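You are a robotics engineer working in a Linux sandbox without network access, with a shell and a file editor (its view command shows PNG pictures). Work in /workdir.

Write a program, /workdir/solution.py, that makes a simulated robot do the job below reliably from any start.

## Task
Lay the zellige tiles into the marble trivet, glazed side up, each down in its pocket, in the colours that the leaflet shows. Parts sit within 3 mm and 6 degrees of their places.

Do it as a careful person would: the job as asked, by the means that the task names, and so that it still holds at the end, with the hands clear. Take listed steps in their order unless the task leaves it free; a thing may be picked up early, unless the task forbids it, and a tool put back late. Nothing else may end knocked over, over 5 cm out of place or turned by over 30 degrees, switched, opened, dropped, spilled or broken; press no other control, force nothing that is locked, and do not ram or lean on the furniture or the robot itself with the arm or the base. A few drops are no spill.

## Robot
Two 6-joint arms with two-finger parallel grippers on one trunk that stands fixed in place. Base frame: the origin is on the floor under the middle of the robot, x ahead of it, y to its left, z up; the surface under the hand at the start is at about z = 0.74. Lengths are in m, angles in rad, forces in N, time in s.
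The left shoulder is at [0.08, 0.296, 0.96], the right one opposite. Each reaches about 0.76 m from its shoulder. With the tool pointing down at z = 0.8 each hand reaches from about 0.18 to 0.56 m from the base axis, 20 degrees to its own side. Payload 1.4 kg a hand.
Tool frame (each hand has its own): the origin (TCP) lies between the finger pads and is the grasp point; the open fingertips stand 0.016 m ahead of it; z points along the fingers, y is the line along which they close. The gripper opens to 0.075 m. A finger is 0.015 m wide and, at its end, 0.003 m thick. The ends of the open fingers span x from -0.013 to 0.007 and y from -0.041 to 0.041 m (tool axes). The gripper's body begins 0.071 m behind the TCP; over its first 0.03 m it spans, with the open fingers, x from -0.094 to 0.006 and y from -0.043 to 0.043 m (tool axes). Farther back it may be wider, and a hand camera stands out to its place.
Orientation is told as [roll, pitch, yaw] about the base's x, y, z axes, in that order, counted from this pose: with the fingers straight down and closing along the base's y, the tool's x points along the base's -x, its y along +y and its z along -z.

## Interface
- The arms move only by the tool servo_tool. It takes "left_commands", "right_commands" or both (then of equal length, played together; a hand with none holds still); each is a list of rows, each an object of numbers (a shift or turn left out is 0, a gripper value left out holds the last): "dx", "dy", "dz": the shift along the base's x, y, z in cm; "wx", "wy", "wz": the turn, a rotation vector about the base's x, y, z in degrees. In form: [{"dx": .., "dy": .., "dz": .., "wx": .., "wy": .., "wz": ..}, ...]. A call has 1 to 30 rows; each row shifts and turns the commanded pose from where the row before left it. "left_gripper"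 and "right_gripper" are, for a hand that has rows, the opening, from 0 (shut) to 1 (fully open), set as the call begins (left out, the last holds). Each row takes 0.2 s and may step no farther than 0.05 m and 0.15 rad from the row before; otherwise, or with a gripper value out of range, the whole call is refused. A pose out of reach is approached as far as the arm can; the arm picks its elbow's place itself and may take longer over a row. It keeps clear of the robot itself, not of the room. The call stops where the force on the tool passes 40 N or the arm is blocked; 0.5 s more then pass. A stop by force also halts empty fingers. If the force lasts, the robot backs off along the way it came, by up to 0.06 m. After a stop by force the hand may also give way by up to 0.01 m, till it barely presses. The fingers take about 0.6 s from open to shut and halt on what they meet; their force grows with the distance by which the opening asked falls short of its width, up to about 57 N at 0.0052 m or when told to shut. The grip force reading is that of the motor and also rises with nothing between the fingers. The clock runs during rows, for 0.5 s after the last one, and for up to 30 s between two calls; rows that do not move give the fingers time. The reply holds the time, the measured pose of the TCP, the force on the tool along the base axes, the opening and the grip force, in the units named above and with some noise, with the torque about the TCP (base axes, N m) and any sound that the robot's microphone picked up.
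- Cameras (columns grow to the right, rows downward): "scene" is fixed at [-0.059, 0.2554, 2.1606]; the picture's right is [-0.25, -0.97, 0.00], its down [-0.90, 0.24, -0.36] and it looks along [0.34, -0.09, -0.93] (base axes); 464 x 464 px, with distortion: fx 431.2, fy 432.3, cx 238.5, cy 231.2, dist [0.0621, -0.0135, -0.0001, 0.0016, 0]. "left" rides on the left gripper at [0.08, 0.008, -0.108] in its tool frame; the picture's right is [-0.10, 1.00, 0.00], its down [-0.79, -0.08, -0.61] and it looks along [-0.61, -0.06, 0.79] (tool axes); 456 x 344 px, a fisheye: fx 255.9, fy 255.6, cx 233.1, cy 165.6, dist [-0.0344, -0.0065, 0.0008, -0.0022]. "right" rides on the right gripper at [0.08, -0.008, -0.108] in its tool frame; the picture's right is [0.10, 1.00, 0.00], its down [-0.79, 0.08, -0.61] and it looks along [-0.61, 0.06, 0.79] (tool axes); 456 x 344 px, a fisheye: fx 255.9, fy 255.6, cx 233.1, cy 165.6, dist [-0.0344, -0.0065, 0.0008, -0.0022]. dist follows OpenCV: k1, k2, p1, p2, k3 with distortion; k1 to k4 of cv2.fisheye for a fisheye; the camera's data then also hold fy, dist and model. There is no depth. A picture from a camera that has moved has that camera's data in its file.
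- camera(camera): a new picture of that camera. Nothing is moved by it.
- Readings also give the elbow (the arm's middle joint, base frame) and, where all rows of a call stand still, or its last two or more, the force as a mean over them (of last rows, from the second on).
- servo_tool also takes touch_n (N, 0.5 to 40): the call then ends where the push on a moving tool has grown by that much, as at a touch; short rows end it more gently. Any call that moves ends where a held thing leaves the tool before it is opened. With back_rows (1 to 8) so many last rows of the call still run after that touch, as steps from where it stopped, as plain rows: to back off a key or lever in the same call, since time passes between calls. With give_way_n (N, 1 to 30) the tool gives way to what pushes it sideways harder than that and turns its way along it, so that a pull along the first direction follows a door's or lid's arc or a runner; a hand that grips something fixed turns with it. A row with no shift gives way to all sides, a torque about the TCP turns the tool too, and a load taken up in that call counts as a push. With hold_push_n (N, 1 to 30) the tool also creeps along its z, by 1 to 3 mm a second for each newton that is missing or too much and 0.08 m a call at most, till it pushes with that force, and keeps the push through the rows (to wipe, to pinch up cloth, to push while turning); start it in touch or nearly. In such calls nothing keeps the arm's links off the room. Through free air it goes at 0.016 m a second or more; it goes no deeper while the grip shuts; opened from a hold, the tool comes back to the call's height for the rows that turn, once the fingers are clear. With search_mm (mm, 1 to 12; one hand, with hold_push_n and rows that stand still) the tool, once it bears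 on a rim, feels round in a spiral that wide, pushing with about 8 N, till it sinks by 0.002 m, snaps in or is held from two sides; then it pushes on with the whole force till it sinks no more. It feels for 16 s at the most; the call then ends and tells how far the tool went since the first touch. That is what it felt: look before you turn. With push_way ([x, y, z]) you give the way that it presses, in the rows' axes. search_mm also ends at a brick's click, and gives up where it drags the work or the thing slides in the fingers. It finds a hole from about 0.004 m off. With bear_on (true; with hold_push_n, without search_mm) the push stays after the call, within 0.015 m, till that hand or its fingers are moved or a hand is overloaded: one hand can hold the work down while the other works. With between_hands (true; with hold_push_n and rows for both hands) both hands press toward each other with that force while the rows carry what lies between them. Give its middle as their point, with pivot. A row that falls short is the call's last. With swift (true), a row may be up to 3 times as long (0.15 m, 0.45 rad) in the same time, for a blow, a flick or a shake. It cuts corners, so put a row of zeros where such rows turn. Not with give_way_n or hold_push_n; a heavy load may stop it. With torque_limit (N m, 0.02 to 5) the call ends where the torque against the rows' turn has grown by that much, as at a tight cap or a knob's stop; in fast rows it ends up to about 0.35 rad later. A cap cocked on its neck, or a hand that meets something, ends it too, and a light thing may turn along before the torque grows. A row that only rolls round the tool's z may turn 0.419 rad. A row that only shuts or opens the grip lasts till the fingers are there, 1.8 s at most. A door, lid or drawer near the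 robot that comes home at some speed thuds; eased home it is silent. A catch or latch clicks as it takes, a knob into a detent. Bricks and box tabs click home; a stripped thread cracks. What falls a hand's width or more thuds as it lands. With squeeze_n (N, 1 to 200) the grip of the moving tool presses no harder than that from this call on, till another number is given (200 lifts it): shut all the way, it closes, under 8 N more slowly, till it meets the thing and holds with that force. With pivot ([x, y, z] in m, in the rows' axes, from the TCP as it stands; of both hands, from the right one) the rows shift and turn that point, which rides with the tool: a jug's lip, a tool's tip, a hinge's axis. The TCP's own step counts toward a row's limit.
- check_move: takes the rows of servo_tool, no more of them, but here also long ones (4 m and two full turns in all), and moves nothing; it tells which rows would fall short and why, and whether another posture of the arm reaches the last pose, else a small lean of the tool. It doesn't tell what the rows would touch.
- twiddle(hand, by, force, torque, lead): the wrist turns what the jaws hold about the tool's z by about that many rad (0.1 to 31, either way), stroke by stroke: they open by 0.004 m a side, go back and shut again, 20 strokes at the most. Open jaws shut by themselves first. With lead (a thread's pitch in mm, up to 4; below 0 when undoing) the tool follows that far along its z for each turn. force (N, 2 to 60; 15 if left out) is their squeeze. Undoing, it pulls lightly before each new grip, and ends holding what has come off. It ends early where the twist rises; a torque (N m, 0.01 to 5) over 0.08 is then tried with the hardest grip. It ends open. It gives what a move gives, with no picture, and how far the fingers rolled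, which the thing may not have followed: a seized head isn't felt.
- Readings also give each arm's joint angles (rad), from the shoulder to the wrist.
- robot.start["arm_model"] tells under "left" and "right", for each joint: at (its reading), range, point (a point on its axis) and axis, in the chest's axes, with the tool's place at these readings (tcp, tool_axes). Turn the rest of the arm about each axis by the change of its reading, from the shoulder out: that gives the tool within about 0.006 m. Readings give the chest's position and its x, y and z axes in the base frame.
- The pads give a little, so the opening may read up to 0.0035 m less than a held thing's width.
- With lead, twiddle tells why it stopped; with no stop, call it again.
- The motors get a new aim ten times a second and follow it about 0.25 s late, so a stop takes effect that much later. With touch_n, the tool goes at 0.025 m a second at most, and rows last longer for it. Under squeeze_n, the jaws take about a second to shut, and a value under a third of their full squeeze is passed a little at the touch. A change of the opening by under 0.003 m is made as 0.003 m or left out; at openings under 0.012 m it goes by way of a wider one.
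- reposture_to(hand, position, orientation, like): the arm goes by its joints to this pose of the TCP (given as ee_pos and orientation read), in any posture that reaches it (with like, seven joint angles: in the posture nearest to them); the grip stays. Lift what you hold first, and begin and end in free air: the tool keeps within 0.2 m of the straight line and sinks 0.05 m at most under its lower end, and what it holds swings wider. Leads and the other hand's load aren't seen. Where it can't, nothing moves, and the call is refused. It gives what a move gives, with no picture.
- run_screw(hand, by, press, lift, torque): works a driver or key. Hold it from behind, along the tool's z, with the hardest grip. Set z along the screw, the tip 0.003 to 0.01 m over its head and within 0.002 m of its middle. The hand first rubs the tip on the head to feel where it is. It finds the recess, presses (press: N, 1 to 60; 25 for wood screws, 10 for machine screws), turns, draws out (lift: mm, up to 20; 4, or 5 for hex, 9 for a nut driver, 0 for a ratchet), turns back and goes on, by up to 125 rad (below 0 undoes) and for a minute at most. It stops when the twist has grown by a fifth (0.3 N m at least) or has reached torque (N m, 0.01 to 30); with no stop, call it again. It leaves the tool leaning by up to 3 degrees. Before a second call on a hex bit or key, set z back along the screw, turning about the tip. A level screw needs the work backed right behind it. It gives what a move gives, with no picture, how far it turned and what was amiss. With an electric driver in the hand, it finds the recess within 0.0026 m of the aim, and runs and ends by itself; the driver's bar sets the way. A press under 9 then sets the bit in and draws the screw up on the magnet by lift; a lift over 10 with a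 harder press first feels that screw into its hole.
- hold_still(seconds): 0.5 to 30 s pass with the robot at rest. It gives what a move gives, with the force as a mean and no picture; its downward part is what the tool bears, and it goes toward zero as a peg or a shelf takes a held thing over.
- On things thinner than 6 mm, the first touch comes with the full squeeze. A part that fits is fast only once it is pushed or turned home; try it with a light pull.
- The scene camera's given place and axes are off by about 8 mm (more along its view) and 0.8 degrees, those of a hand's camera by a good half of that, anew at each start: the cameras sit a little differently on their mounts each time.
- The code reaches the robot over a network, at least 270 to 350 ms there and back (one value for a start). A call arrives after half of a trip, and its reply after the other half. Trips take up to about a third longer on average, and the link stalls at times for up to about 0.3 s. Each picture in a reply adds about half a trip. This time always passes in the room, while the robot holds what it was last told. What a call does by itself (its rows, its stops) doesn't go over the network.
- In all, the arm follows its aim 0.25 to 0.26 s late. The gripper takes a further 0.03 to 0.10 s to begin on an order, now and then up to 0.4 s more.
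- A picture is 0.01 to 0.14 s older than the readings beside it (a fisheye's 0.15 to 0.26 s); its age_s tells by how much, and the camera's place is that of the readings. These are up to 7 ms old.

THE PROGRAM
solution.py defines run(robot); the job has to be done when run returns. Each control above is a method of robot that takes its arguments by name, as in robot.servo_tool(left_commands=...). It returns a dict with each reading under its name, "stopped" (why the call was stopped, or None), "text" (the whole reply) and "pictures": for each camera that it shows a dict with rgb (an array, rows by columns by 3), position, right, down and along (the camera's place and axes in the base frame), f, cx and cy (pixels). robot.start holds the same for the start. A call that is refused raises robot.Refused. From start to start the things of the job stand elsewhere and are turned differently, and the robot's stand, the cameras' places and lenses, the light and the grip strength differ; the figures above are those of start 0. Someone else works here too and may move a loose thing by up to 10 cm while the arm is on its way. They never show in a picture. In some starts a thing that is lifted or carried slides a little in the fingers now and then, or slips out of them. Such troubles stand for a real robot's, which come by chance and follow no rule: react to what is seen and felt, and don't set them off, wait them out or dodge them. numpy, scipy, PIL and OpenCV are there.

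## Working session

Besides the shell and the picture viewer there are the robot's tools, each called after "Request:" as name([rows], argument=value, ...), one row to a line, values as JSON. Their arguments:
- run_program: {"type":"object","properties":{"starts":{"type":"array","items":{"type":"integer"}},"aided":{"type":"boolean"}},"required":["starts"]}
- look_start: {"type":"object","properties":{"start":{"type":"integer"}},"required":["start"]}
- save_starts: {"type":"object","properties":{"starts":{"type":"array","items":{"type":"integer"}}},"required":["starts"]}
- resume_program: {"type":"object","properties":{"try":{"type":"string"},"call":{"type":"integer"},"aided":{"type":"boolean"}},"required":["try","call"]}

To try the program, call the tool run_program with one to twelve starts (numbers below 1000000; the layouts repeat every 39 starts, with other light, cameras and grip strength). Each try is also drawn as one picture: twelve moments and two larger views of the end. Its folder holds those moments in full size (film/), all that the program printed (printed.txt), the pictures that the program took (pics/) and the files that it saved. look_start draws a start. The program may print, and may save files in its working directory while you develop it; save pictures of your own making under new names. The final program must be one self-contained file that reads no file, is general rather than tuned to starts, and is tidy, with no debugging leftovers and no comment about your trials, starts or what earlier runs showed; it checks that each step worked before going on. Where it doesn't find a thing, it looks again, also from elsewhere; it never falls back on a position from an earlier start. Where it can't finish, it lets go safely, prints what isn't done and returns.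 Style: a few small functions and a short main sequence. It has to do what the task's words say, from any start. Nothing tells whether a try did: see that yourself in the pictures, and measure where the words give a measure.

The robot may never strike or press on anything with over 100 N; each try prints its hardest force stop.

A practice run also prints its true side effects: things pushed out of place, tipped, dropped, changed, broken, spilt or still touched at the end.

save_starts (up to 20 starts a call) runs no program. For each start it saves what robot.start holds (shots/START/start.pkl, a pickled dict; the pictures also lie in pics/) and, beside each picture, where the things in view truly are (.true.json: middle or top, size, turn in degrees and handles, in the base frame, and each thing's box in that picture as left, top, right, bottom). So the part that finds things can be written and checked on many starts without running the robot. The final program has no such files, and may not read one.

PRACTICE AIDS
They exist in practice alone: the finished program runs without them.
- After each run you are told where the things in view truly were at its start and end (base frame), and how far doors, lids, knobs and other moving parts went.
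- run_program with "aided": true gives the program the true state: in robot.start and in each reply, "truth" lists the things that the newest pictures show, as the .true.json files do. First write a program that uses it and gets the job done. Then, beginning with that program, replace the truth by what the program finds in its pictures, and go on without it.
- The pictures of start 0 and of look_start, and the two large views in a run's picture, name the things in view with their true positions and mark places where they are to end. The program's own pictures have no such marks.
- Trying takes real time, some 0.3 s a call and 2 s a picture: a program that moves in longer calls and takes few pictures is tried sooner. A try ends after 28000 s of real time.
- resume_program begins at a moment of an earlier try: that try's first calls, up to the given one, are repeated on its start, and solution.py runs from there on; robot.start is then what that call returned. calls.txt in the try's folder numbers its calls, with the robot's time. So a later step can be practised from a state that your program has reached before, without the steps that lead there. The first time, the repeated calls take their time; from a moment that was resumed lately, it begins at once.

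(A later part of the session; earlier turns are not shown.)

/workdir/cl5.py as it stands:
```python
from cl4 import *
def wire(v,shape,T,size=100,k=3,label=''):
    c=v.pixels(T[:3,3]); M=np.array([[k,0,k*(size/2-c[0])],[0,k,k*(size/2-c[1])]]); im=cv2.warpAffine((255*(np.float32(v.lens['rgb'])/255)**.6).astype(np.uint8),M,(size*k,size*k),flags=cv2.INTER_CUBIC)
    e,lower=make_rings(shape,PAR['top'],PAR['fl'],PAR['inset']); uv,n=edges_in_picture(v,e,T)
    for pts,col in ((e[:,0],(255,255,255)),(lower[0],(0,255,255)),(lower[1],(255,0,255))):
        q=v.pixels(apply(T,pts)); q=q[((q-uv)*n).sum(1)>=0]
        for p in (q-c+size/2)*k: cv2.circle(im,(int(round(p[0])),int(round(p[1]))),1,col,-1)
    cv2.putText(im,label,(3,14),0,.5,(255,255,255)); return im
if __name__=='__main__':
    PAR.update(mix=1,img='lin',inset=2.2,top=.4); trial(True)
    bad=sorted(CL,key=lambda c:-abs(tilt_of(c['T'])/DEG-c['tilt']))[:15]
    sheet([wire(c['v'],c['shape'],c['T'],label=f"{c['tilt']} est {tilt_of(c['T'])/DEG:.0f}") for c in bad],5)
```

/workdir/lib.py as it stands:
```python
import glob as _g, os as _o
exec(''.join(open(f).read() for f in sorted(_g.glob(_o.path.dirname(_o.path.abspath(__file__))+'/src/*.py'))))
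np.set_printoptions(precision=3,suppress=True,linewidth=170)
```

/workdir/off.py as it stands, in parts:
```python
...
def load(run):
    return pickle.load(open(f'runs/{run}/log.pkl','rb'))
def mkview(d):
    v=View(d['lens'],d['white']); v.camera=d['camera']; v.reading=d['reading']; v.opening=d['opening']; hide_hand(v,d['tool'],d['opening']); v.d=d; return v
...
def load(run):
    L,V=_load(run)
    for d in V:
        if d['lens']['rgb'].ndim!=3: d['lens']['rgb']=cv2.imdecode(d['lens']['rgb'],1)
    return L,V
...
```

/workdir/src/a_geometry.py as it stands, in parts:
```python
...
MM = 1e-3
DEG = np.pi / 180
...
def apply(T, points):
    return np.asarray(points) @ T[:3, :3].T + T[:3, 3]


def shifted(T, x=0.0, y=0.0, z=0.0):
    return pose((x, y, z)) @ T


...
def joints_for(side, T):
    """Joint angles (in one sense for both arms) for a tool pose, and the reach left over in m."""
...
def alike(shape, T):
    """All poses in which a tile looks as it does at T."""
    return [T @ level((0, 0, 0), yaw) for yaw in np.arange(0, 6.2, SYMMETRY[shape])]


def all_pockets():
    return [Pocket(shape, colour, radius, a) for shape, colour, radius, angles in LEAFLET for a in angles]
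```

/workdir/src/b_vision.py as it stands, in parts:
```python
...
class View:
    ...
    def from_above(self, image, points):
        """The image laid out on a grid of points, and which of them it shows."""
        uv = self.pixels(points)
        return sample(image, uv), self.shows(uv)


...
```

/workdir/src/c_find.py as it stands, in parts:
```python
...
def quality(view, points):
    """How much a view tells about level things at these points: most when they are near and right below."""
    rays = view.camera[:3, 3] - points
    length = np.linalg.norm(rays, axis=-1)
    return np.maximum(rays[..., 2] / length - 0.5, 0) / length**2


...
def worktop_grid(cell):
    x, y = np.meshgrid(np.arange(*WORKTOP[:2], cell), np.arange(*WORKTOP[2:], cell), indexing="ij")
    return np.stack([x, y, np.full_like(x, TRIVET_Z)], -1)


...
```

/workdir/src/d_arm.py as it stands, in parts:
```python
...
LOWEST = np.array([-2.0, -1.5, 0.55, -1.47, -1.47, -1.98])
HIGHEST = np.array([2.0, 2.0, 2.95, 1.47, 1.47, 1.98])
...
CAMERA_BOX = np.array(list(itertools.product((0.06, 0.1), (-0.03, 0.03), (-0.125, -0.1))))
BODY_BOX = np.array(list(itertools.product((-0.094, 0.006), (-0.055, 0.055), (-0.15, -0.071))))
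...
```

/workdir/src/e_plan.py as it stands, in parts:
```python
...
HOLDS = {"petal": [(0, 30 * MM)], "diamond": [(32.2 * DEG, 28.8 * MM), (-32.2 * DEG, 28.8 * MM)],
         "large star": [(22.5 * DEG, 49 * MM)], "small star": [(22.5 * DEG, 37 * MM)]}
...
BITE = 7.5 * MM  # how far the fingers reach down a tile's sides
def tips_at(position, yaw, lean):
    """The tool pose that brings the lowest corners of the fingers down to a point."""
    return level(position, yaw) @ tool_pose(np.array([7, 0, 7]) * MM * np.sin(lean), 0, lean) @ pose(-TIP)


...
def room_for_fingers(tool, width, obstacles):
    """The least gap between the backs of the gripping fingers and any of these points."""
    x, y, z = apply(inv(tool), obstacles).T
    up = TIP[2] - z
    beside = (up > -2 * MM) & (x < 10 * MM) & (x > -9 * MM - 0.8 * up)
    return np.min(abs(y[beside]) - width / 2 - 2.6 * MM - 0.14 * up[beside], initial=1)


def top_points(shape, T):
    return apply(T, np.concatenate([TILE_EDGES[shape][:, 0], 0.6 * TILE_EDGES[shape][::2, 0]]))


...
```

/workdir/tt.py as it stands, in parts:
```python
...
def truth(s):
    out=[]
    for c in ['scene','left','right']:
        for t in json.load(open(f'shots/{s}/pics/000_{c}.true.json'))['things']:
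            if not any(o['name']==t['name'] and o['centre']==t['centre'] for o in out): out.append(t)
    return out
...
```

```bash
cd /workdir && cat src/f_job.py dev.py; cat sv2.py; cat off.py
```

```text
# ---------------------------------------------------------------- handling one tile

def pick(grip, tile, obstacles):
    """Looks at the tile from close by and takes it. Returns its pose in the tool's frame."""
    arm, planned = grip.arm, tile.pose
    gap = np.clip(room_for_fingers(planned @ grip.hold, grip.width, obstacles) / 2, 2.5 * MM, 6 * MM)
    arm.travel(planned @ pose((0, 0, 35 * MM)) @ grip.hold, opening=grip.width + 2 * gap)
    tile.pose, share = fit_tile([arm.look()], tile, (10, 6, 3, 2),
                                near_to(planned, (2 * MM, 2 * MM, 0.2 * MM), (0.3 * DEG, 0.3 * DEG, 5 * DEG)))
    if share < 0.55 or apart(tile.pose, planned) > 8 * MM:
        raise Trouble(f"the {tile.colour} {tile.shape} is not where it was")
    arm.home_in(tile.pose @ pose((0, 0, 12 * MM)) @ grip.hold, 1.5 * MM)
    arm.home_in(tile.pose @ grip.hold, 1.5 * MM)
    x, _, z = (inv(arm.tool) @ tile.pose)[:3, 3]
    arm.follow([], rest=6, opening=0, squeeze_n=20)
    arm.rise()
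    check_grip(grip)
    return pose((x, 0, z), inv(grip.hold)[:3, :3])


def check_grip(grip):
    if abs(grip.arm.opening + 0.7 * MM - grip.width) > 3 * MM:
        raise Trouble(f"the {grip.arm.name} hand does not hold its tile")


def pose_in_hand(view, arm, tile, held):
    """Where the tile sits between the fingers now; they leave it free only to slide and to pitch."""
    tool = arm.tool

    def prior(T):
        return step_to(held, inv(tool) @ T) / (0.4 * MM, 0.2 * MM, 0.4 * MM, 0.3 * DEG, 0.8 * DEG, 0.3 * DEG)

    T, share = fit_tile([view], Tile(tile.shape, tile.colour, tool @ held), (8, 5, 3, 2), prior)
    return inv(tool) @ T if share > 0.5 else held


def press_home(arm, tool):
    """Lowers the held tile to where it is laid and presses lightly. Returns how far it stays above."""
    arm.steer(shifted(tool, z=16 * MM))
    arm.home_in(shifted(tool, z=10 * MM), 0.8 * MM)
    arm.follow(arm.line(shifted(arm.aim, z=-15 * MM), 3 * MM), rest=2)
    return arm.tool[2, 3] - tool[2, 3]


def let_go(arm, gap=3 * MM):
    arm.follow(arm.line(shifted(arm.tool, z=-MM)))
    arm.follow([], rest=3, opening=arm.opening + 2 * gap)
    arm.rise(rest=3)


def lies_in(T, seat):
    return apart(T, seat) < 2.5 * MM and abs(T[2, 3] - seat[2, 3]) < 2.5 * MM and tilt_of(inv(seat) @ T) < 4 * DEG


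# ---------------------------------------------------------------- the job

SURVEY = [(0.27, 0.46, 0.94, -10), (0.42, 0.46, 0.90, 0), (0.55, 0.46, 0.89, 18),
          (0.55, 0.14, 0.89, 18), (0.42, 0.14, 0.90, 0), (0.27, 0.14, 0.94, -10)]
HANDLES = {"small star": 23 * MM, "diamond": 28 * MM}  # from a pocket's middle to that of the marble outside it
SPOTS = [(x, y) for x in (0.30, 0.26, 0.22) for y in (0, 0.08, -0.08, 0.15, -0.15, 0.24, -0.24, 0.4, -0.4, 0.5, -0.5)]


class Job:
    def __init__(self, robot):
        self.arms = [Arm(robot, "left"), Arm(robot, "right")]
        self.pockets, self.tiles, self.trivet = all_pockets(), [], None
        self.grips = {shape: [Grip(arm, *hold, lean) for arm in self.arms for hold in holds for lean in LEANS]
                      for shape, holds in HOLDS.items()}

    def use(self, arm):
        for other in self.arms:
            if other is not arm:
                other.park()
        return arm

    def empty(self):
        return [pocket for pocket in self.pockets if not pocket.filled]

    def obstacles(self, but=None):
        points = [top_points(tile.shape, tile.pose) for tile in self.tiles if tile is not but]
        points += [top_points(p.shape, self.trivet @ p.seat) for p in self.pockets if p.filled]
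        return np.concatenate(points + [apply(self.trivet, polygon_edges(lifted(RIM), 4 * MM)[:, 0])])

    def get_bearings(self):
        """Finds the trivet, and on it the errors of both arms."""
        for arm in self.arms:
            arm.reset(arm.parked)
        for x, arm in itertools.product((0.38, 0.45, 0.3), self.arms):
            self.use(arm).travel(tool_pose((x, 0.1 * arm.side, 0.94), -20 * DEG * arm.side, 10 * DEG))
            trivet, share = find_trivet(arm.look(), self.pockets)
            if share > 0.75:
                self.trivet = calibrate({arm: study_trivet(self.use(arm), trivet) for arm in self.arms}, trivet)
                return
        raise Trouble("the trivet was not found")

    def survey(self):
        """Looks over the whole worktop for the trivet and the tiles."""
        views = []
        for arm in self.arms:
            for x, y, z, lean in SURVEY:
                self.use(arm).travel(tool_pose((x, y * arm.side, z), 0, lean * DEG), rest=5, opening=14 * MM)
                views.append(arm.look())
        self.locate_trivet(best_views(views, self.trivet[:3, 3]))
        self.tiles = []
        for colour, spot in glaze_spots(views):
            tile, share = identify(best_views(views, spot), colour, lying_at(spot))
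            self.sort_in(tile, share)

    def sort_in(self, tile, share):
        """Notes a tile that was seen as laid or as loose."""
        local = inv(self.trivet) @ tile.pose
        on_trivet = cv2.pointPolygonTest(np.float32(RIM), local[:2, 3].tolist(), False) > 0
        height = tile.pose[2, 3] - (TRIVET_Z + PROUD if on_trivet else TABLE_Z + THICK)
        if share < 0.55 or not -4 * MM < height < 25 * MM or any(apart(tile.pose, t.pose) < 15 * MM for t in self.tiles):
            return
        for pocket in self.pockets:
            if (pocket.shape, pocket.colour) == (tile.shape, tile.colour) and apart(local, pocket.seat) < 12 * MM:
                pocket.filled = lies_in(local, pocket.seat)
                if pocket.filled:
                    return
        if tilt_of(tile.pose) < 4 * DEG:
            tile.pose = level(tile.pose[:3, 3], yaw_of(tile.pose))
        self.tiles.append(tile)

    def locate_trivet(self, views):
        T, share = fit_trivet(views, self.trivet, self.pockets, (8, 5, 3, 2.5))
        if share < 0.6:
            guesses = [guess @ turn for guess in trivet_guesses(views[0]) for turn in (np.eye(4), level((0, 0, 0), np.pi))]
            T, share = max((fit_trivet(views, guess, self.pockets, (8, 5, 3, 2.5)) for guess in guesses), key=lambda f: f[1])
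        if share < 0.5:
            raise Trouble("the trivet was not found again")
        self.trivet = level((*T[:2, 3], TRIVET_Z), yaw_of(T))

    def lean_needed(self, trivet, pocket):
        return min((g.lean for g in options(self.grips[pocket.shape], pocket.shape, trivet @ pocket.seat)), default=np.pi)

    def pinch(self, arm, shift):
        """A pose in which the arm holds the marble between an empty pocket and the rim, as far to its side as can be."""
        seats = [self.trivet @ p.seat @ pose((HANDLES[p.shape], 0, -PROUD - 6 * MM)) for p in self.empty()
                 if p.shape == "small star" or p.colour == "yellow" and abs(p.seat[0, 3]) < MM]
        for seat in sorted(seats, key=lambda T: -arm.side * np.sin(yaw_of(T)))[:1]:
            for lean in LEANS:
                tool = tips_at(seat[:3, 3], yaw_of(seat) - arm.side * np.pi / 2, lean)
                if can_work(arm, tool) and can_work(arm, shifted(tool, *shift)):
                    return tool
        raise Trouble("the trivet cannot be taken hold of")

    def slide_trivet(self, goal):
        """Both hands take some of the trivet's weight and slide it."""
        shift = (goal - self.trivet)[:2, 3]
        holds = {arm: self.pinch(arm, shift) for arm in self.arms}
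        self.use(None)
        for arm, tool in holds.items():
            arm.travel(shifted(tool, z=20 * MM), opening=40 * MM)
            arm.home_in(shifted(tool, z=10 * MM), 1.5 * MM)
            arm.home_in(tool, 1.5 * MM)
            arm.follow([], rest=5, opening=0, squeeze_n=200)
        lift = [(0, 0, 7 * MM), (0, 0, 14 * MM)] + [(*shift * s, 14 * MM) for s in np.linspace(0, 1, 8)]
        play({arm: [shifted(arm.aim, *d) for d in lift] for arm in self.arms}, rest=3)
        play({arm: [arm.tool] for arm in self.arms}, rest=2)
        play({arm: [] for arm in self.arms}, rest=3, opening=32 * MM)
        self.trivet = shifted(self.trivet, *np.mean([(arm.tool - holds[arm])[:2, 3] for arm in self.arms], 0))
        for arm in self.arms:
            arm.rise(0.85, rest=4)
        self.locate_trivet([arm.look() for arm in self.arms])

    def lay(self, grip, tile, seat, pocket):
        """Takes a tile to its pocket and sees that it lies in it."""
        arm = self.use(grip.arm)
        held = pick(grip, tile, self.obstacles(tile))
        self.tiles.remove(tile)
        for _ in range(3):
            arm.travel(shifted(self.trivet @ seat, z=28 * MM) @ inv(held))
            check_grip(grip)
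            view = arm.look()
            held = pose_in_hand(view, arm, tile, held)
            view.hide(apply(arm.tool @ held, np.concatenate([lifted(OUTLINE[tile.shape] * 1.1, z) for z in (0, -THICK)])))
            if press_home(arm, self.trivet_in(view) @ seat @ inv(held)) < 2 * MM:
                break
        let_go(arm)
        view = arm.look()
        goal = self.trivet_in(view) @ seat
        T, share = fit_tile([view], Tile(tile.shape, tile.colour, goal), (8, 5, 3, 2), near_to(goal, 0.7 * MM, 1.5 * DEG))
        pocket.filled = share > 0.5 and lies_in(T, goal)
        if not pocket.filled:
            raise Trouble(f"the {pocket.name} does not lie in its pocket")

    def trivet_in(self, view):
        """The trivet's pose as this close view shows it."""
        T, share = fit_trivet([view], self.trivet, self.pockets, (6, 4, 2.5, 2), near_to(self.trivet, 0.5 * MM, 0.05 * DEG))
        if share < 0.45:
            raise Trouble("the trivet is not where it was")
        return T

    def set_down(self, grip, tile, spot):
        """Moves a tile to a free spot on the table, to take it anew from there."""
        arm = self.use(grip.arm)
        held = pick(grip, tile, self.obstacles(tile))
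        arm.travel(shifted(spot, z=28 * MM) @ inv(held))
        check_grip(grip)
        held = pose_in_hand(arm.look(), arm, tile, held)
        arm.steer(shifted(spot, z=8 * MM) @ inv(held))
        arm.steer(shifted(spot, z=-3 * MM) @ inv(held))
        T = arm.tool @ held
        tile.pose = level((*T[:2, 3], spot[2, 3]), yaw_of(T))
        let_go(arm)

    def next_move(self, pockets):
        """Lays a tile into one of these pockets, all of one kind, or moves a tile to where that can be done."""
        shape, colour = pockets[0].shape, pockets[0].colour
        grips = self.grips[shape]
        takes = {tile: options(grips, shape, tile.pose, self.obstacles(tile))
                 for tile in self.tiles if (tile.shape, tile.colour) == (shape, colour)}
        puts = {pocket: options(grips, shape, self.trivet @ pocket.seat) for pocket in pockets}
        pocket = min(pockets, key=lambda p: (not puts[p], len(puts[p])))
        moves = [(grip.cost + take[grip][0] + put[0], grip, tile, put[1])
                 for tile, take in takes.items() for grip, put in puts[pocket].items() if grip in take]
        if moves:
            _, grip, tile, seat = min(moves, key=first)
            tile.pose = takes[tile][grip][1]
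            return self.lay(grip, tile, inv(self.trivet) @ seat, pocket)
        detours = [row for tile, take in takes.items() for row in self.detours(tile, take, puts[pocket])]
        if not detours:
            raise Trouble(f"no tile can be brought to the {pocket.name}")
        _, grip, tile, spot = min(detours, key=first)
        tile.pose = takes[tile][grip][1]
        self.set_down(grip, tile, spot)

    def detours(self, tile, takes, puts):
        """Free spots where one grip can leave the tile and another one, fit for the pocket, can take it."""
        obstacles = self.obstacles(tile)
        for x, y in SPOTS:
            if np.hypot(*(obstacles[:, :2] - (x, y)).T).min() > 55 * MM and self.off_trivet((x, y)):
                for yaw in np.arange(0, SYMMETRY[tile.shape] - 0.01, 22.5 * DEG):
                    spot = level((x, y, TABLE_Z + THICK), yaw)
                    leave, take = (options(grips, tile.shape, spot) for grips in (takes, puts))
                    if leave and take:
                        grip = min(leave, key=lambda g: g.cost + takes[g][0] + leave[g][0])
                        cost = min(g.cost + puts[g][0] + take[g][0] for g in take)
                        yield cost + grip.cost + takes[grip][0] + leave[grip][0], grip, tile, leave[grip][1]

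    def off_trivet(self, point):
        return cv2.pointPolygonTest(np.float32(RIM), apply(inv(self.trivet), (*point, 0))[:2].tolist(), False) < 0

    def fill(self, pockets):
        """Fills pockets kind by kind; after any trouble it looks over everything again."""
        for shape, colour, _, _ in LEAFLET:
            for _ in range(14):
                todo = [p for p in pockets if not p.filled and (p.shape, p.colour) == (shape, colour)]
                if not todo:
                    break
                try:
                    self.next_move(todo)
                except Trouble as trouble:
                    print("Looking again:", trouble)
                    self.survey()


def run(robot):
    job = Job(robot)
    job.get_bearings()
    job.survey()
    if max(job.lean_needed(job.trivet, pocket) for pocket in job.pockets) > 20 * DEG:
        job.slide_trivet(shifted(job.trivet, x=-43 * MM))
    job.fill(job.pockets)
    job.survey()
    job.use(None)
    print("Not laid:", [pocket.name for pocket in job.empty()])


# ================= development hooks
import pickle, time, traceback
np.set_printoptions(precision=1, suppress=True, linewidth=200)
U = np.array([1e3] * 3 + [1 / DEG] * 3)
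LOG, VIEWS, STATE = [], [], {}
_out = open('trace.txt', 'w')
def say(*a): print(*a, file=_out, flush=True)
def wrapfn(owner, name, after=None, before=None):
    f = owner[name] if isinstance(owner, dict) else getattr(owner, name)
    def g(*a, **k):
        c = before(*a, **k) if before else None
        r = f(*a, **k)
        if after: after(r, c, *a, **k)
        return r
    owner.__setitem__(name, g) if isinstance(owner, dict) else setattr(owner, name, g)
def _look(v, c, arm):
    v.index = len(VIEWS)
    VIEWS.append(dict(lens=v.lens, camera=v.camera, tool=arm.tool, opening=arm.opening, white=arm.white, side=arm.side, reading=arm.reading,
                      truth=arm.reply.get('truth'), t=arm.reply['time']))
wrapfn(Arm, 'look', _look)
def P(T): return f"{T[:3,3]*1e3} y{yaw_of(T)/DEG:.0f} t{tilt_of(T)/DEG:.0f}"
def _fit(r, c, views, tile, reaches, prior):
    who = traceback.extract_stack()[-3].name
    if who != 'identify':
        LOG.append(dict(kind=who, views=[v.index for v in views], shape=tile.shape, colour=tile.colour, guess=tile.pose, T=r[0], share=r[1]))
        say(f'    {who} v{views[0].index} {r[1]:.2f}', step_to(tile.pose, r[0]) * U)
wrapfn(globals(), 'fit_tile', _fit)
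def _tr(r, c, job, view):
    LOG.append(dict(kind='trivet', views=[view.index], guess=job.trivet, T=r, filled=[p.filled for p in job.pockets]))
def _ft(r, c, views, T, *a, **k):
    if traceback.extract_stack()[-3].name in ('trivet_in', 'locate_trivet'): say(f'    trivet {r[1]:.2f}', step_to(T, r[0]) * U)
wrapfn(Job, 'trivet_in', _tr); wrapfn(globals(), 'fit_trivet', _ft)
def _ph(r, c, arm, tool): say('    press', step_to(tool, arm.tool) * U, 'F', np.array(arm.reply[arm.name + '_contact_force']), f'w{arm.opening*1e3:.1f}')
wrapfn(globals(), 'press_home', _ph)
def _lay(job, grip, tile, seat, pocket=None):
    say(f"t={grip.arm.reply['time']:.0f} call {STATE['calls']} {grip.arm.name} lean {grip.lean/DEG:.0f} {tile.colour} {tile.shape} {P(tile.pose)} ->", pocket.name if pocket else P(seat))
wrapfn(Job, 'lay', None, _lay); wrapfn(Job, 'set_down', None, _lay)
def _si(r, c, job, tile, share):
    k = 'loose' if tile in job.tiles else 'laid' if sum(p.filled for p in job.pockets) and any(p.filled and p.colour == tile.colour and apart(job.trivet @ p.seat, tile.pose) < .003 for p in job.pockets) else 'NO'
    say(f'      seen {k} {tile.colour} {tile.shape} {P(tile.pose)} {share:.2f}')
wrapfn(Job, 'sort_in', _si)
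def _sv(r, c, job):
    LOG.append(dict(kind='survey', views=list(range(c, len(VIEWS))), trivet=job.trivet, filled=[p.filled for p in job.pockets], tiles=[vars(t).copy() for t in job.tiles]))
    say('survey: loose', len(job.tiles), 'laid', 19 - len(job.empty()), 'trivet', P(job.trivet), 'call', STATE['calls'])
wrapfn(Job, 'survey', _sv, lambda job, *a, **k: len(VIEWS))
wrapfn(Job, 'slide_trivet', lambda r, c, job, goal: say('slid', P(c), '->', P(job.trivet)), lambda job, goal: job.trivet)
wrapfn(Job, 'get_bearings', lambda r, c, job: say('bearings', P(job.trivet), [np.r_[a.errors[:6] / DEG, a.errors[6:] * 1e3] for a in job.arms]))
_T = Trouble.__init__
def _ti(self, *a): _T(self, *a); say('!! TROUBLE', *a, 'call', STATE['calls'])
Trouble.__init__ = _ti
class Counted:
    def __init__(s, r): s._r = r; s.start = r.start; s.Refused = r.Refused; STATE['calls'] = 0
    def __getattr__(s, n):
        f = getattr(s._r, n)
        def g(**k): STATE['calls'] += 1; return f(**k)
        return g
_run = run
def run(robot):
    try: _run(Counted(robot))
    finally: pickle.dump((LOG, VIEWS), open('log.pkl', 'wb'))
from off import *
S=pickle.load(open('surv.pkl','rb')); rows={}
def margin(logs,colour):
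    r,g,b=np.moveaxis(logs,-1,0)
    return {"red": np.minimum(r - g - 0.5, b - g + 0.45), "blue": np.minimum(b - r - 0.25, b - g),"green": np.minimum(g - r - 0.22, g - b), "yellow": np.minimum(g - b - 0.55, g - r + 0.5)}[colour]
for run,ds in S.items():
    vs=[mkview(d) for d in ds]; sp=glaze_spots(vs); W=true_trivet(ds[0]); TR=[t for t in ds[-1]['truth'] if 'tile' in t['name']]
    for c,spots in sp.items():
        n={'red':3}.get(c,4); cand=[]
        for s in spots:
            on=cv2.pointPolygonTest(np.float32(RIM),apply(inv(W),s)[:2].tolist(),False)>0
            bv=best_views(vs,s); tile,sh=identify(bv,c,s); e=TILE_EDGES[tile.shape]; F=[]
            for v in bv:
                ui,uo=v.pixels(apply(tile.pose,np.r_[e[:,0]*.8,e[:,0]*.45])),v.pixels(apply(tile.pose,e[:,0]+e[:,2]*.010))
                if v.shows(ui).mean()<.7 or v.shows(uo).mean()<.5: continue
                li,lo=logs_of(sample(v.rgb,ui))[v.shows(ui)],logs_of(sample(v.rgb,uo))[v.shows(uo)]
                F.append(np.percentile(lo[:,0],60)-np.percentile(li[:,0],75) if c=='black' else (margin(li,c)>0).mean()-(margin(lo,c)>0).mean())
            cand.append((max(F,default=0),sh,on,s))
        cand.sort(key=lambda r:-r[0]*r[1])
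        rows.setdefault(c,[]).append(' '.join(('|| ' if i==n else '')+f"{'T' if on else ''}{f*100:.0f}/{sh*100:.0f}"+(f"({s[0]:.2f},{s[1]:.2f})" if i==n else '') for i,(f,sh,on,s) in enumerate(cand[:n+3])))
for c in rows: print(c); print('\n'.join('  '+r for r in rows[c]))
from lib import *
import pickle
U=np.array([1e3]*3+[1/DEG]*3)
np.set_printoptions(precision=1,suppress=True,linewidth=200)
def load(run):
    return pickle.load(open(f'runs/{run}/log.pkl','rb'))
def mkview(d):
    v=View(d['lens'],d['white']); v.camera=d['camera']; v.reading=d['reading']; v.opening=d['opening']; hide_hand(v,d['tool'],d['opening']); v.d=d; return v
def P(T): return f"{T[:3,3]*1e3} y{yaw_of(T)/DEG:.0f} t{tilt_of(T)/DEG:.0f}"
def crop(v,shape,Ts,size=70,k=4,img=None,gain=1):
    c=v.pixels(Ts[0][:3,3]); img=v.lens['rgb'] if img is None else img
    M=np.array([[k,0,k*(size/2-c[0])],[0,k,k*(size/2-c[1])]]); im=cv2.warpAffine(np.clip(np.float32(img)*gain,0,255).astype(np.uint8),M,(size*k,size*k),flags=cv2.INTER_CUBIC)
    if im.ndim==2: im=np.dstack([im]*3)
    for T,col in zip(Ts,[(255,255,255),(255,0,255),(0,255,255)]):
        for p in (v.pixels(apply(T,silhouette(shape,T,v)[:,0]))-c+size/2)*k: cv2.circle(im,(int(round(p[0])),int(round(p[1]))),1,col,-1)
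    return im
def sheet(ims,n,f='v/a.png'):
    ims=list(ims); ims+=[ims[0]*0]*(-len(ims)%n); cv2.imwrite(f,np.vstack([np.hstack(ims[i:i+n]) for i in range(0,len(ims),n)])[...,::-1])
_load=load
def load(run):
    L,V=_load(run)
    for d in V:
        if d['lens']['rgb'].ndim!=3: d['lens']['rgb']=cv2.imdecode(d['lens']['rgb'],1)
    return L,V
DATA=['016_start28']+[f'017_start{s}' for s in (0,11,14,21,30,31,37,38)]
def true_trivet(d):
    t=[t for t in d['truth'] if 'trivet' in t['name']][0]; return level(np.array(t['centre'])+(0,0,.01),t['yaw']*DEG)
```

```bash
cd /workdir && cat lib.py tt.py collect.py; ls runs | tail -30; ls runs/017_start0 runs/017_start0/film | head -40; python3 -c "
from off import *
from tt import truth
for t in truth(0): print(t)
"
```

```text
import glob as _g, os as _o
exec(''.join(open(f).read() for f in sorted(_g.glob(_o.path.dirname(_o.path.abspath(__file__))+'/src/*.py'))))
np.set_printoptions(precision=3,suppress=True,linewidth=170)
import json, pickle, numpy as np
def truth(s):
    out=[]
    for c in ['scene','left','right']:
        for t in json.load(open(f'shots/{s}/pics/000_{c}.true.json'))['things']:
            if not any(o['name']==t['name'] and o['centre']==t['centre'] for o in out): out.append(t)
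    return out
def start(s): return pickle.load(open(f'shots/{s}/start.pkl','rb'))
if __name__=='__main__':
    names={}
    for s in range(39):
        T=truth(s); d=start(s)
        tr=[t for t in T if 'trivet' in t['name']]
        for t in T: names.setdefault(t['name'],set()).add((tuple(t['size']),t['tilt'],tuple(t['foot_top_z'])))
        P=np.array([t['centre'] for t in T if 'tile' in t['name']])
        print(s,len(T),[(t['centre'],t['yaw']) for t in tr],P.min(0)[:2],P.max(0)[:2],d['left_ee_pos'],d['right_ee_pos'],d['chest position'])
    for k,v in names.items(): print(k,v)


import pickle, traceback
VIEWS, STATE = [], {'tag': 'find'}
def _look(self):
    reply = self.robot.camera(camera=self.name)
    pic = reply["pictures"][self.name]
    view = View(pic, self.white)
    view.camera, view.reading, view.opening = self.tool @ self.mount, self.reading, self.opening
    hide_hand(view, self.tool, self.opening)
    lens = dict(pic); lens['rgb'] = cv2.imencode('.png', np.asarray(pic['rgb']))[1]
    VIEWS.append(dict(lens=lens, camera=view.camera, tool=self.tool, opening=self.opening, white=self.white, side=self.side, reading=self.reading, told=self.told,
                      truth=reply.get('truth'), t=self.reply['time'], tag=STATE['tag'], tile=STATE.get('tile'), force=self.reply[self.name + '_contact_force'], torque=self.reply[self.name + '_torque']))
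    return view
Arm.look = _look
def run(robot):
    try:
        job = Job(robot)
        STATE['tag'] = 'cal'
        job.get_bearings()
        STATE['tag'] = 'survey'
        for arm in job.arms:
            for x, y, z, lean in SURVEY:
                job.use(arm).travel(tool_pose((x, y * arm.side, z), 0, lean * DEG), rest=5, opening=14 * MM)
                arm.look()
        things = {}
        for v in VIEWS[-12:]:
            for t in v['truth'] or []:
                if 'tile' in t['name']: things[tuple(t['centre'])] = t
        rng = np.random.default_rng(int(1e4 * abs(robot.start['left_ee_pos'][0])))
        tiles = sorted(things.values(), key=lambda t: (t['tilt'] < 3, rng.random()))[:9]
        STATE['tag'] = 'close'
        for t in sorted(tiles, key=lambda t: t['centre'][1]):
            shape = 'petal' if 'petal' in t['name'] else 'diamond' if 'diamond' in t['name'] else 'large star'
            T = level(np.array(t['centre']) + (0, 0, 0.0085), t['yaw'] * DEG)
            opts = options([g for g in job.grips[shape] if g.arm.side * T[1, 3] > -0.05], shape, T, np.zeros((1, 3)))
            if not opts: continue
            grip = min(opts, key=lambda g: g.cost + opts[g][0] + 2 * rng.random())
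            STATE['tile'] = t
            job.use(grip.arm).travel(opts[grip][1] @ pose((0, 0, 38 * MM)) @ grip.hold, opening=grip.width + 10 * MM)
            grip.arm.look()
        STATE['tag'], STATE['tile'] = 'wide', None
        for arm in job.arms[::-1]:
            spot, poses = job.trivet[:3, 3], []
            for _ in range(6000):
                T = tool_pose((rng.uniform(.22, .56), arm.side * rng.uniform(-.1, .5), rng.uniform(.85, .97)), rng.uniform(-2, 2), rng.uniform(-.1, .6), rng.uniform(-.3, .3))
                x, y, z = apply(inv(T @ arm.mount), spot)
                if 0 < z < .36 and -0.5 < y / z < 0.0 and abs(x / z) < 0.5 and can_work(arm, T) and clears_leaflet(shifted(T, z=-.05)): poses.append(T)
            angles = np.array([arm.joints(T)[0] for T in poses]) * (2, 1, 1, 1, 1, .5)
            chosen = [int(np.argmin(angles[:, 0] * -arm.side))]
            while len(chosen) < 5: chosen.append(np.linalg.norm(angles[:, None] - angles[chosen], axis=2).min(1).argmax())
            for k in sorted(chosen, key=lambda k: angles[k, 5]):
                job.use(arm).travel(poses[k], rest=5, opening=45 * MM)
                arm.look()
    except Exception:
        print(traceback.format_exc()[-300:])
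    pickle.dump(([], VIEWS), open('log.pkl', 'wb'))
010_start8
011_start0
012_start1
012_start20
012_start33
012_start6
013_start3
014_start10
014_start2
015_start0
015_start1
015_start11
015_start14
015_start21
015_start24
015_start28
015_start30
015_start31
015_start37
015_start38
015_start6
016_start28
017_start0
017_start11
017_start14
017_start21
017_start30
017_start31
017_start37
017_start38
runs/017_start0:
calls.txt
film
film.png
log.pkl
pics
printed.txt
solution.py

runs/017_start0/film:
00_0s.png
01_23s.png
02_51s.png
03_79s.png
04_100s.png
05_121s.png
06_148s.png
07_176s.png
08_221s.png
09_259s.png
10_305s.png
11_351s.png
{'name': 'marble trivet', 'centre': [0.51, 0.13, 0.75], 'size': [0.37, 0.276, 0.02], 'yaw': -78.0, 'tilt': 0, 'foot_top_z': [0.74, 0.76], 'box': [170, 173, 277, 264]}
{'name': 'large star tile', 'centre': [0.465, 0.511, 0.756], 'size': [0.054, 0.054, 0.017], 'yaw': 96.0, 'tilt': 0, 'foot_top_z': [0.748, 0.765], 'box': [108, 248, 124, 263]}
{'name': 'petal tile', 'centre': [0.373, 0.588, 0.756], 'size': [0.068, 0.03, 0.017], 'yaw': -47.0, 'tilt': 0, 'foot_top_z': [0.748, 0.765], 'box': [89, 278, 104, 296]}
{'name': 'diamond tile', 'centre': [0.412, 0.413, 0.756], 'size': [0.054, 0.034, 0.017], 'yaw': -95.0, 'tilt': 0, 'foot_top_z': [0.748, 0.765], 'box': [140, 257, 156, 268]}
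{'name': 'petal tile', 'centre': [0.533, 0.6, 0.756], 'size': [0.068, 0.03, 0.017], 'yaw': -90.0, 'tilt': 0, 'foot_top_z': [0.748, 0.765], 'box': [75, 237, 97, 248]}
{'name': 'diamond tile', 'centre': [0.533, -0.24, 0.756], 'size': [0.054, 0.034, 0.017], 'yaw': -87.0, 'tilt': 0, 'foot_top_z': [0.748, 0.765], 'box': [315, 181, 329, 191]}
{'name': 'petal tile', 'centre': [0.296, 0.409, 0.748], 'size': [0.068, 0.03, 0.017], 'yaw': 50.0, 'tilt': 0, 'foot_top_z': [0.74, 0.757], 'box': [147, 290, 164, 303]}
{'name': 'diamond tile', 'centre': [0.465, -0.14, 0.756], 'size': [0.054, 0.034, 0.017], 'yaw': -87.0, 'tilt': 0, 'foot_top_z': [0.748, 0.765], 'box': [294, 205, 308, 215]}
{'name': 'petal tile', 'centre': [0.533, 0.4, 0.756], 'size': [0.068, 0.03, 0.017], 'yaw': -93.0, 'tilt': 0, 'foot_top_z': [0.748, 0.765], 'box': [135, 224, 155, 234]}
{'name': 'diamond tile', 'centre': [0.465, 0.6, 0.756], 'size': [0.054, 0.034, 0.017], 'yaw': -87.0, 'tilt': 0, 'foot_top_z': [0.748, 0.765], 'box': [80, 257, 98, 267]}
{'name': 'petal tile', 'centre': [0.465, -0.24, 0.756], 'size': [0.068, 0.03, 0.017], 'yaw': -93.0, 'tilt': 0, 'foot_top_z': [0.748, 0.765], 'box': [319, 198, 338, 208]}
{'name': 'diamond tile', 'centre': [0.465, -0.34, 0.756], 'size': [0.054, 0.034, 0.017], 'yaw': -90.0, 'tilt': 0, 'foot_top_z': [0.748, 0.765], 'box': [347, 192, 362, 202]}
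{'name': 'petal tile', 'centre': [0.533, -0.14, 0.756], 'size': [0.068, 0.03, 0.017], 'yaw': -90.0, 'tilt': 0, 'foot_top_z': [0.748, 0.765], 'box': [286, 187, 305, 198]}
{'name': 'diamond tile', 'centre': [0.465, 0.4, 0.756], 'size': [0.054, 0.034, 0.017], 'yaw': -90.0, 'tilt': 0, 'foot_top_z': [0.748, 0.765], 'box': [141, 242, 157, 252]}
{'name': 'petal tile', 'centre': [0.301, -0.182, 0.748], 'size': [0.068, 0.03, 0.017], 'yaw': -171.0, 'tilt': 0, 'foot_top_z': [0.74, 0.757], 'box': [320, 242, 333, 260]}
{'name': 'diamond tile', 'centre': [0.533, 0.5, 0.756], 'size': [0.054, 0.034, 0.017], 'yaw': -87.0, 'tilt': 0, 'foot_top_z': [0.748, 0.765], 'box': [108, 231, 124, 241]}
```

View /workdir/start0/pics/000_scene.png

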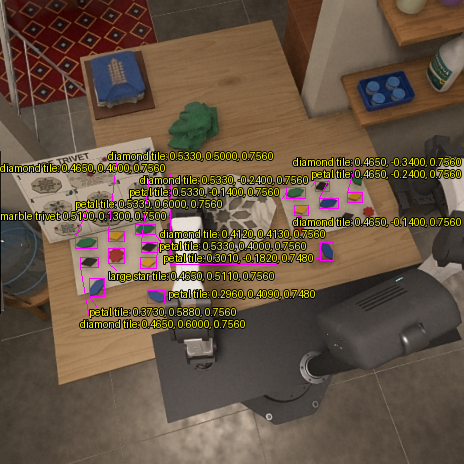

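```bash
cd /workdir && python3 -c "
from off import *
from tt import truth
for s in range(39):
    T=truth(s); tr=[t for t in T if 'trivet' in t['name']][0]
    tl=[t for t in T if 'tile' in t['name']]
    odd=[(t['name'][:3],t['centre'],t['tilt']) for t in tl if t['tilt']>3]
    P_=np.array([t['centre'] for t in tl])
    print(s,tr['centre'][:2],tr['yaw'],'x',P_[:,0].min(),P_[:,0].max(),'y',P_[:,1].min(),P_[:,1].max(),odd)
"; cat reach2.py | head -40; nproc
```

```text
0 [0.51, 0.13] -78.0 x 0.296 0.533 y -0.34 0.6 []
1 [0.56, 0.08] -78.0 x 0.313 0.583 y -0.39 0.55 [('pet', [0.404, 0.51, 0.754], 16)]
2 [0.51, 0.03] -78.0 x 0.274 0.533 y -0.44 0.5 []
3 [0.51, 0.03] -78.0 x 0.278 0.533 y -0.463 0.517 []
4 [0.56, 0.03] -78.0 x 0.36 0.583 y -0.44 0.52 [('pet', [0.403, 0.52, 0.754], 12)]
5 [0.51, 0.03] -78.0 x 0.258 0.533 y -0.44 0.5 []
6 [0.476, 0.11] -166.0 x 0.28 0.583 y -0.34 0.6 [('pet', [0.405, 0.561, 0.755], 12), ('pet', [0.396, -0.195, 0.753], 9)]
7 [0.55, 0.097] 177.0 x 0.276 0.533 y -0.34 0.6 []
8 [0.51, -0.02] -78.0 x 0.224 0.533 y -0.49 0.45 [('pet', [0.341, 0.282, 0.753], 13)]
9 [0.493, 0.015] 1.0 x 0.268 0.533 y -0.44 0.5 []
10 [0.56, -0.02] -78.0 x 0.343 0.583 y -0.47 0.46 [('dia', [0.393, 0.346, 0.753], 10), ('pet', [0.385, 0.264, 0.752], 8)]
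11 [0.51, 0.03] -78.0 x 0.299 0.533 y -0.472 0.5 [('pet', [0.363, 0.492, 0.756], 15), ('dia', [0.348, 0.386, 0.752], 19)]
12 [0.56, 0.13] -78.0 x 0.322 0.583 y -0.359 0.6 []
13 [0.51, 0.03] -78.0 x 0.255 0.533 y -0.44 0.5 [('pet', [0.359, 0.499, 0.755], 16)]
14 [0.51, 0.03] -78.0 x 0.284 0.533 y -0.44 0.5 [('pet', [0.36, -0.309, 0.755], 22)]
15 [0.515, -0.087] 169.0 x 0.346 0.633 y -0.54 0.4 []
16 [0.51, 0.08] -78.0 x 0.239 0.533 y -0.39 0.55 [('pet', [0.354, -0.257, 0.754], 12)]
17 [0.51, 0.03] -78.0 x 0.27 0.533 y -0.477 0.507 [('pet', [0.358, 0.48, 0.755], 15)]
18 [0.56, -0.02] -78.0 x 0.342 0.583 y -0.49 0.45 []
19 [0.56, -0.02] -78.0 x 0.34 0.583 y -0.478 0.466 []
20 [0.51, 0.03] -78.0 x 0.235 0.533 y -0.44 0.5 [('pet', [0.361, 0.465, 0.756], 14)]
21 [0.601, 0.114] -5.0 x 0.291 0.583 y -0.34 0.605 [('pet', [0.402, 0.412, 0.754], 11), ('dia', [0.518, 0.338, 0.754], 24)]
22 [0.56, 0.03] -78.0 x 0.335 0.583 y -0.44 0.5 []
23 [0.51, 0.08] -78.0 x 0.264 0.533 y -0.39 0.55 []
24 [0.559, 0.035] 178.0 x 0.265 0.533 y -0.34 0.504 []
25 [0.403, 0.034] 178.0 x 0.241 0.533 y -0.44 0.5 [('pet', [0.358, 0.491, 0.755], 20), ('pet', [0.347, -0.273, 0.753], 10)]
26 [0.51, 0.03] -78.0 x 0.242 0.533 y -0.464 0.5 [('pet', [0.344, 0.289, 0.753], 9)]
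27 [0.56, -0.02] -78.0 x 0.299 0.583 y -0.49 0.45 []
28 [0.478, -0.075] 4.0 x 0.299 0.533 y -0.57 0.4 [('pet', [0.36, 0.364, 0.754], 36)]
29 [0.51, -0.07] -78.0 x 0.254 0.533 y -0.579 0.4 []
30 [0.49, -0.098] -9.0 x 0.3 0.583 y -0.54 0.42 [('pet', [0.404, 0.42, 0.754], 11), ('pet', [0.524, 0.129, 0.753], 14)]
31 [0.51, -0.07] -78.0 x 0.318 0.533 y -0.573 0.4 [('dia', [0.358, 0.303, 0.754], 25)]
32 [0.508, 0.011] -179.0 x 0.269 0.534 y -0.44 0.5 [('dia', [0.352, 0.421, 0.752], 21)]
33 [0.43, 0.016] 3.0 x 0.213 0.533 y -0.44 0.5 [('pet', [0.482, 0.216, 0.753], 9)]
34 [0.464, 0.003] 168.0 x 0.297 0.533 y -0.44 0.499 [('dia', [0.353, 0.397, 0.754], 14)]
35 [0.56, 0.03] -78.0 x 0.304 0.583 y -0.44 0.5 [('pet', [0.411, 0.499, 0.756], 16)]
36 [0.459, -0.059] 175.0 x 0.221 0.533 y -0.49 0.464 []
37 [0.51, 0.03] -78.0 x 0.265 0.533 y -0.44 0.5 [('dia', [0.346, 0.281, 0.754], 90)]
38 [0.51, 0.13] -78.0 x 0.222 0.533 y -0.34 0.608 [('pet', [0.354, 0.575, 0.754], 12), ('pet', [0.353, 0.405, 0.754], 14)]
from lib import *
from tt import *
GR={'petal':[0,180],'diamond':[32.2,-32.2,147.8,-147.8],'large star':list(np.arange(8)*45+22.5),'small star':list(np.arange(8)*45+22.5)}
def ok(side,T):
    a,sp=joints_for(side,T); return sp>0 and (a>LOWEST).all() and (a<HIGHEST).all()
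def need(W,p,side):
    P=W@p.place; best=99
    for g in GR[p.shape]:
        yaw=wrap(yaw_of(P)+g*DEG)
        if abs(yaw)>2.6: continue
        for l in range(0,min(best,56),3):
            if ok(side,tool_pose((*P[:2,3],0.775),yaw,l*DEG)@pose((0,0,-.009))): best=l; break
    return best
PK=all_pockets()
def worst(W,lim=99):
    out=[]
    for p in sorted(PK,key=lambda p:-(W@p.place)[0,3])[:7]:
        out.append(min(need(W,p,1),need(W,p,-1)))
        if out[-1]>lim: break
    return sorted(out)[::-1]
seen={}
for s in range(39):
    t=[t for t in truth(s) if 'trivet' in t['name']][0]; key=(*t['centre'][:2],t['yaw'])
    if key in seen: continue
    seen[key]=1; c=np.array(t['centre']); y=t['yaw']*DEG
    o=[worst(level(c,y))]
    for rots in ([0],[0,-8,8,-16,16,-24,24]):
        best=([99],)
        for d in (0,-20,20,-40,40):
            for r in rots:
                w=worst(level(c-0.043*np.array([np.cos(d*DEG),np.sin(d*DEG),0]),y+r*DEG),best[0][0])
                if w<best[0]: best=(w,d,r)
        o.append(best)
    print(s,key,o[0][:3],*[(b[0][:4],*b[1:]) for b in o[1:]])
2
```

```bash
cd /workdir && python3 -c "
from off import *
S=pickle.load(open('surv.pkl','rb'))
ds=S['017_start37']; vs=[mkview(d) for d in ds]
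g=worktop_grid(1.2*MM); tot=1e-6; im=0
for v in vs:
    c,sh=v.from_above(v.rgb,g); w=(sh*quality(v,g))**4; tot=tot+w; im=im+c*w[...,None]
im=im/tot[...,None]
cv2.imwrite('v/a.png',np.clip(im[::-1,::-1,::-1]*200,0,255).astype(np.uint8))
"
```

```text
(no output)
```

View /workdir/v/a.png

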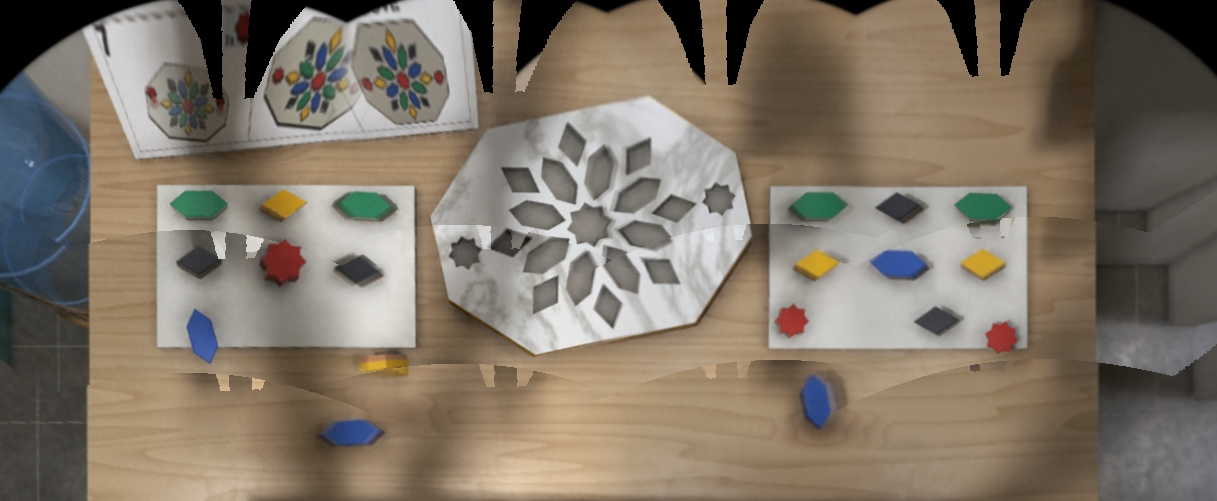

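```bash
cd /workdir && cat cl6.py | head -30; python3 - <<'E'
from off import *
C=pickle.load(open('close.pkl','rb')); print(type(C),len(C)); c=C[0]; print(type(c), c.keys() if isinstance(c,dict) else [type(x) for x in c])
E
```

```text
from cl5 import *
PAR.update(mix=1,img='lin',inset=2.2,top=.4); trial()
rows=[]
for c in CL:
    r=c['v'].camera[:3,3]-c['T0'][:3,3]; th=np.arccos(r[2]/np.linalg.norm(r))/DEG
    if c['tilt']<2: rows.append((th,tilt_of(c['T'])/DEG,(c['T']-c['T0'])[2,3]*1e3,c['shape'][0]))
rows.sort()
print(' '.join(f'{a:.0f}{s}:{b:.0f}/{z:.0f}' for a,b,z,s in rows))
<class 'list'> 75
<class 'dict'> dict_keys(['d', 'shape', 'colour', 'T0', 'F', 'share', 'tilt', 'run'])
```

```bash
cd /workdir && python3 - <<'E'
from off import *
PK=all_pockets()
for i,p in enumerate(PK):
    if i not in (0,1,5,9,10,13,14,17): continue
    obs=np.concatenate([top_points(q.shape,q.seat) for q in PK if q is not p])
    out=[]
    for h,w in HOLDS[p.shape]+([(50.2*DEG,43.5*MM),(-50.2*DEG,43.5*MM)] if p.shape=='petal' else []):
        for P_ in alike(p.shape,p.seat)[:4]:
            out.append([round(1e3*room_for_fingers(P_@tips_at((0,0,-BITE),h,l*DEG),w,obs),1) for l in (0,20,40)])
    print(p.name,out)
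# reach
for lean in (0,10,20,27,34,40,45):
    r=[]
    for head in (0,30,60,90):
        best=0
        for x in np.arange(.45,.8,.002):
            T=tips_at((x,.3,.762),head*DEG,lean*DEG); a,sp=joints_for(1,T); a2,sp2=joints_for(1,shifted(T,z=.05))
            if sp>0 and sp2>0 and (a>LOWEST).all() and (a<HIGHEST).all()and (a2>LOWEST).all() and (a2<HIGHEST).all(): best=x
        r.append(round(best-.06,3))
    print(lean,r, apply(T,np.r_[CAMERA_BOX,BODY_BOX])[:,2].min())
E
```

```text
red large star at 0 degrees [[np.float64(4.2), np.float64(4.4), np.float64(4.4)], [np.float64(4.2), np.float64(4.4), np.float64(4.4)], [np.float64(4.2), np.float64(4.4), np.float64(4.4)], [np.float64(4.2), np.float64(4.4), np.float64(4.4)]]
blue petal at 22.5 degrees [[np.float64(7.2), np.float64(8.7), np.float64(9.2)], [np.float64(8.4), np.float64(8.3), np.float64(7.4)], [np.float64(4.2), np.float64(4.0), np.float64(2.0)], [np.float64(-0.5), np.float64(3.4), np.float64(3.8)], [np.float64(4.2), np.float64(4.0), np.float64(2.0)], [np.float64(-0.5), np.float64(3.4), np.float64(3.8)]]
green petal at 67.5 degrees [[np.float64(7.2), np.float64(8.7), np.float64(9.2)], [np.float64(8.4), np.float64(8.3), np.float64(7.4)], [np.float64(4.2), np.float64(4.0), np.float64(2.0)], [np.float64(-0.5), np.float64(3.4), np.float64(3.8)], [np.float64(4.2), np.float64(4.0), np.float64(2.0)], [np.float64(-0.5), np.float64(3.4), np.float64(3.8)]]
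yellow diamond at 0 degrees [[np.float64(7.3), np.float64(7.1), np.float64(6.7)], [np.float64(7.3), np.float64(8.0), np.float64(8.5)], [np.float64(7.3), np.float64(7.1), np.float64(6.7)], [np.float64(7.3), np.float64(8.0), np.float64(8.5)]]
yellow diamond at 90 degrees [[np.float64(7.3), np.float64(7.1), np.float64(6.7)], [np.float64(7.3), np.float64(8.0), np.float64(8.5)], [np.float64(7.3), np.float64(7.1), np.float64(6.7)], [np.float64(7.3), np.float64(8.0), np.float64(8.5)]]
black diamond at 45 degrees [[np.float64(7.3), np.float64(7.1), np.float64(6.7)], [np.float64(7.3), np.float64(8.0), np.float64(8.5)], [np.float64(7.3), np.float64(7.1), np.float64(6.7)], [np.float64(7.3), np.float64(8.0), np.float64(8.5)]]
black diamond at 135 degrees [[np.float64(7.3), np.float64(7.1), np.float64(6.7)], [np.float64(7.3), np.float64(8.0), np.float64(8.5)], [np.float64(7.3), np.float64(7.1), np.float64(6.7)], [np.float64(7.3), np.float64(8.0), np.float64(8.5)]]
red small star at 0 degrees [[np.float64(1000.0), np.float64(1000.0), np.float64(1000.0)], [np.float64(11.5), np.float64(11.3), np.float64(6.1)], [np.float64(5.8), np.float64(7.5), np.float64(8.0)], [np.float64(1000.0), np.float64(1000.0), np.float64(1000.0)]]
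0 [np.float64(0.474), np.float64(0.478), np.float64(0.494), np.float64(0.516)] 0.849
10 [np.float64(0.516), np.float64(0.516), np.float64(0.516), np.float64(0.516)] 0.847851922689729
20 [np.float64(0.56), np.float64(0.554), np.float64(0.538), np.float64(0.514)] 0.8391964706818782
27 [np.float64(0.592), np.float64(0.582), np.float64(0.552), np.float64(0.512)] 0.8231356403300728
34 [np.float64(0.624), np.float64(0.608), np.float64(0.566), np.float64(0.508)] 0.8061634183936054
40 [np.float64(0.65), np.float64(0.632), np.float64(0.578), np.float64(0.502)] 0.7910819077009533
45 [np.float64(0.67), np.float64(0.65), np.float64(0.588), np.float64(0.492)] 0.7782634559672905
```

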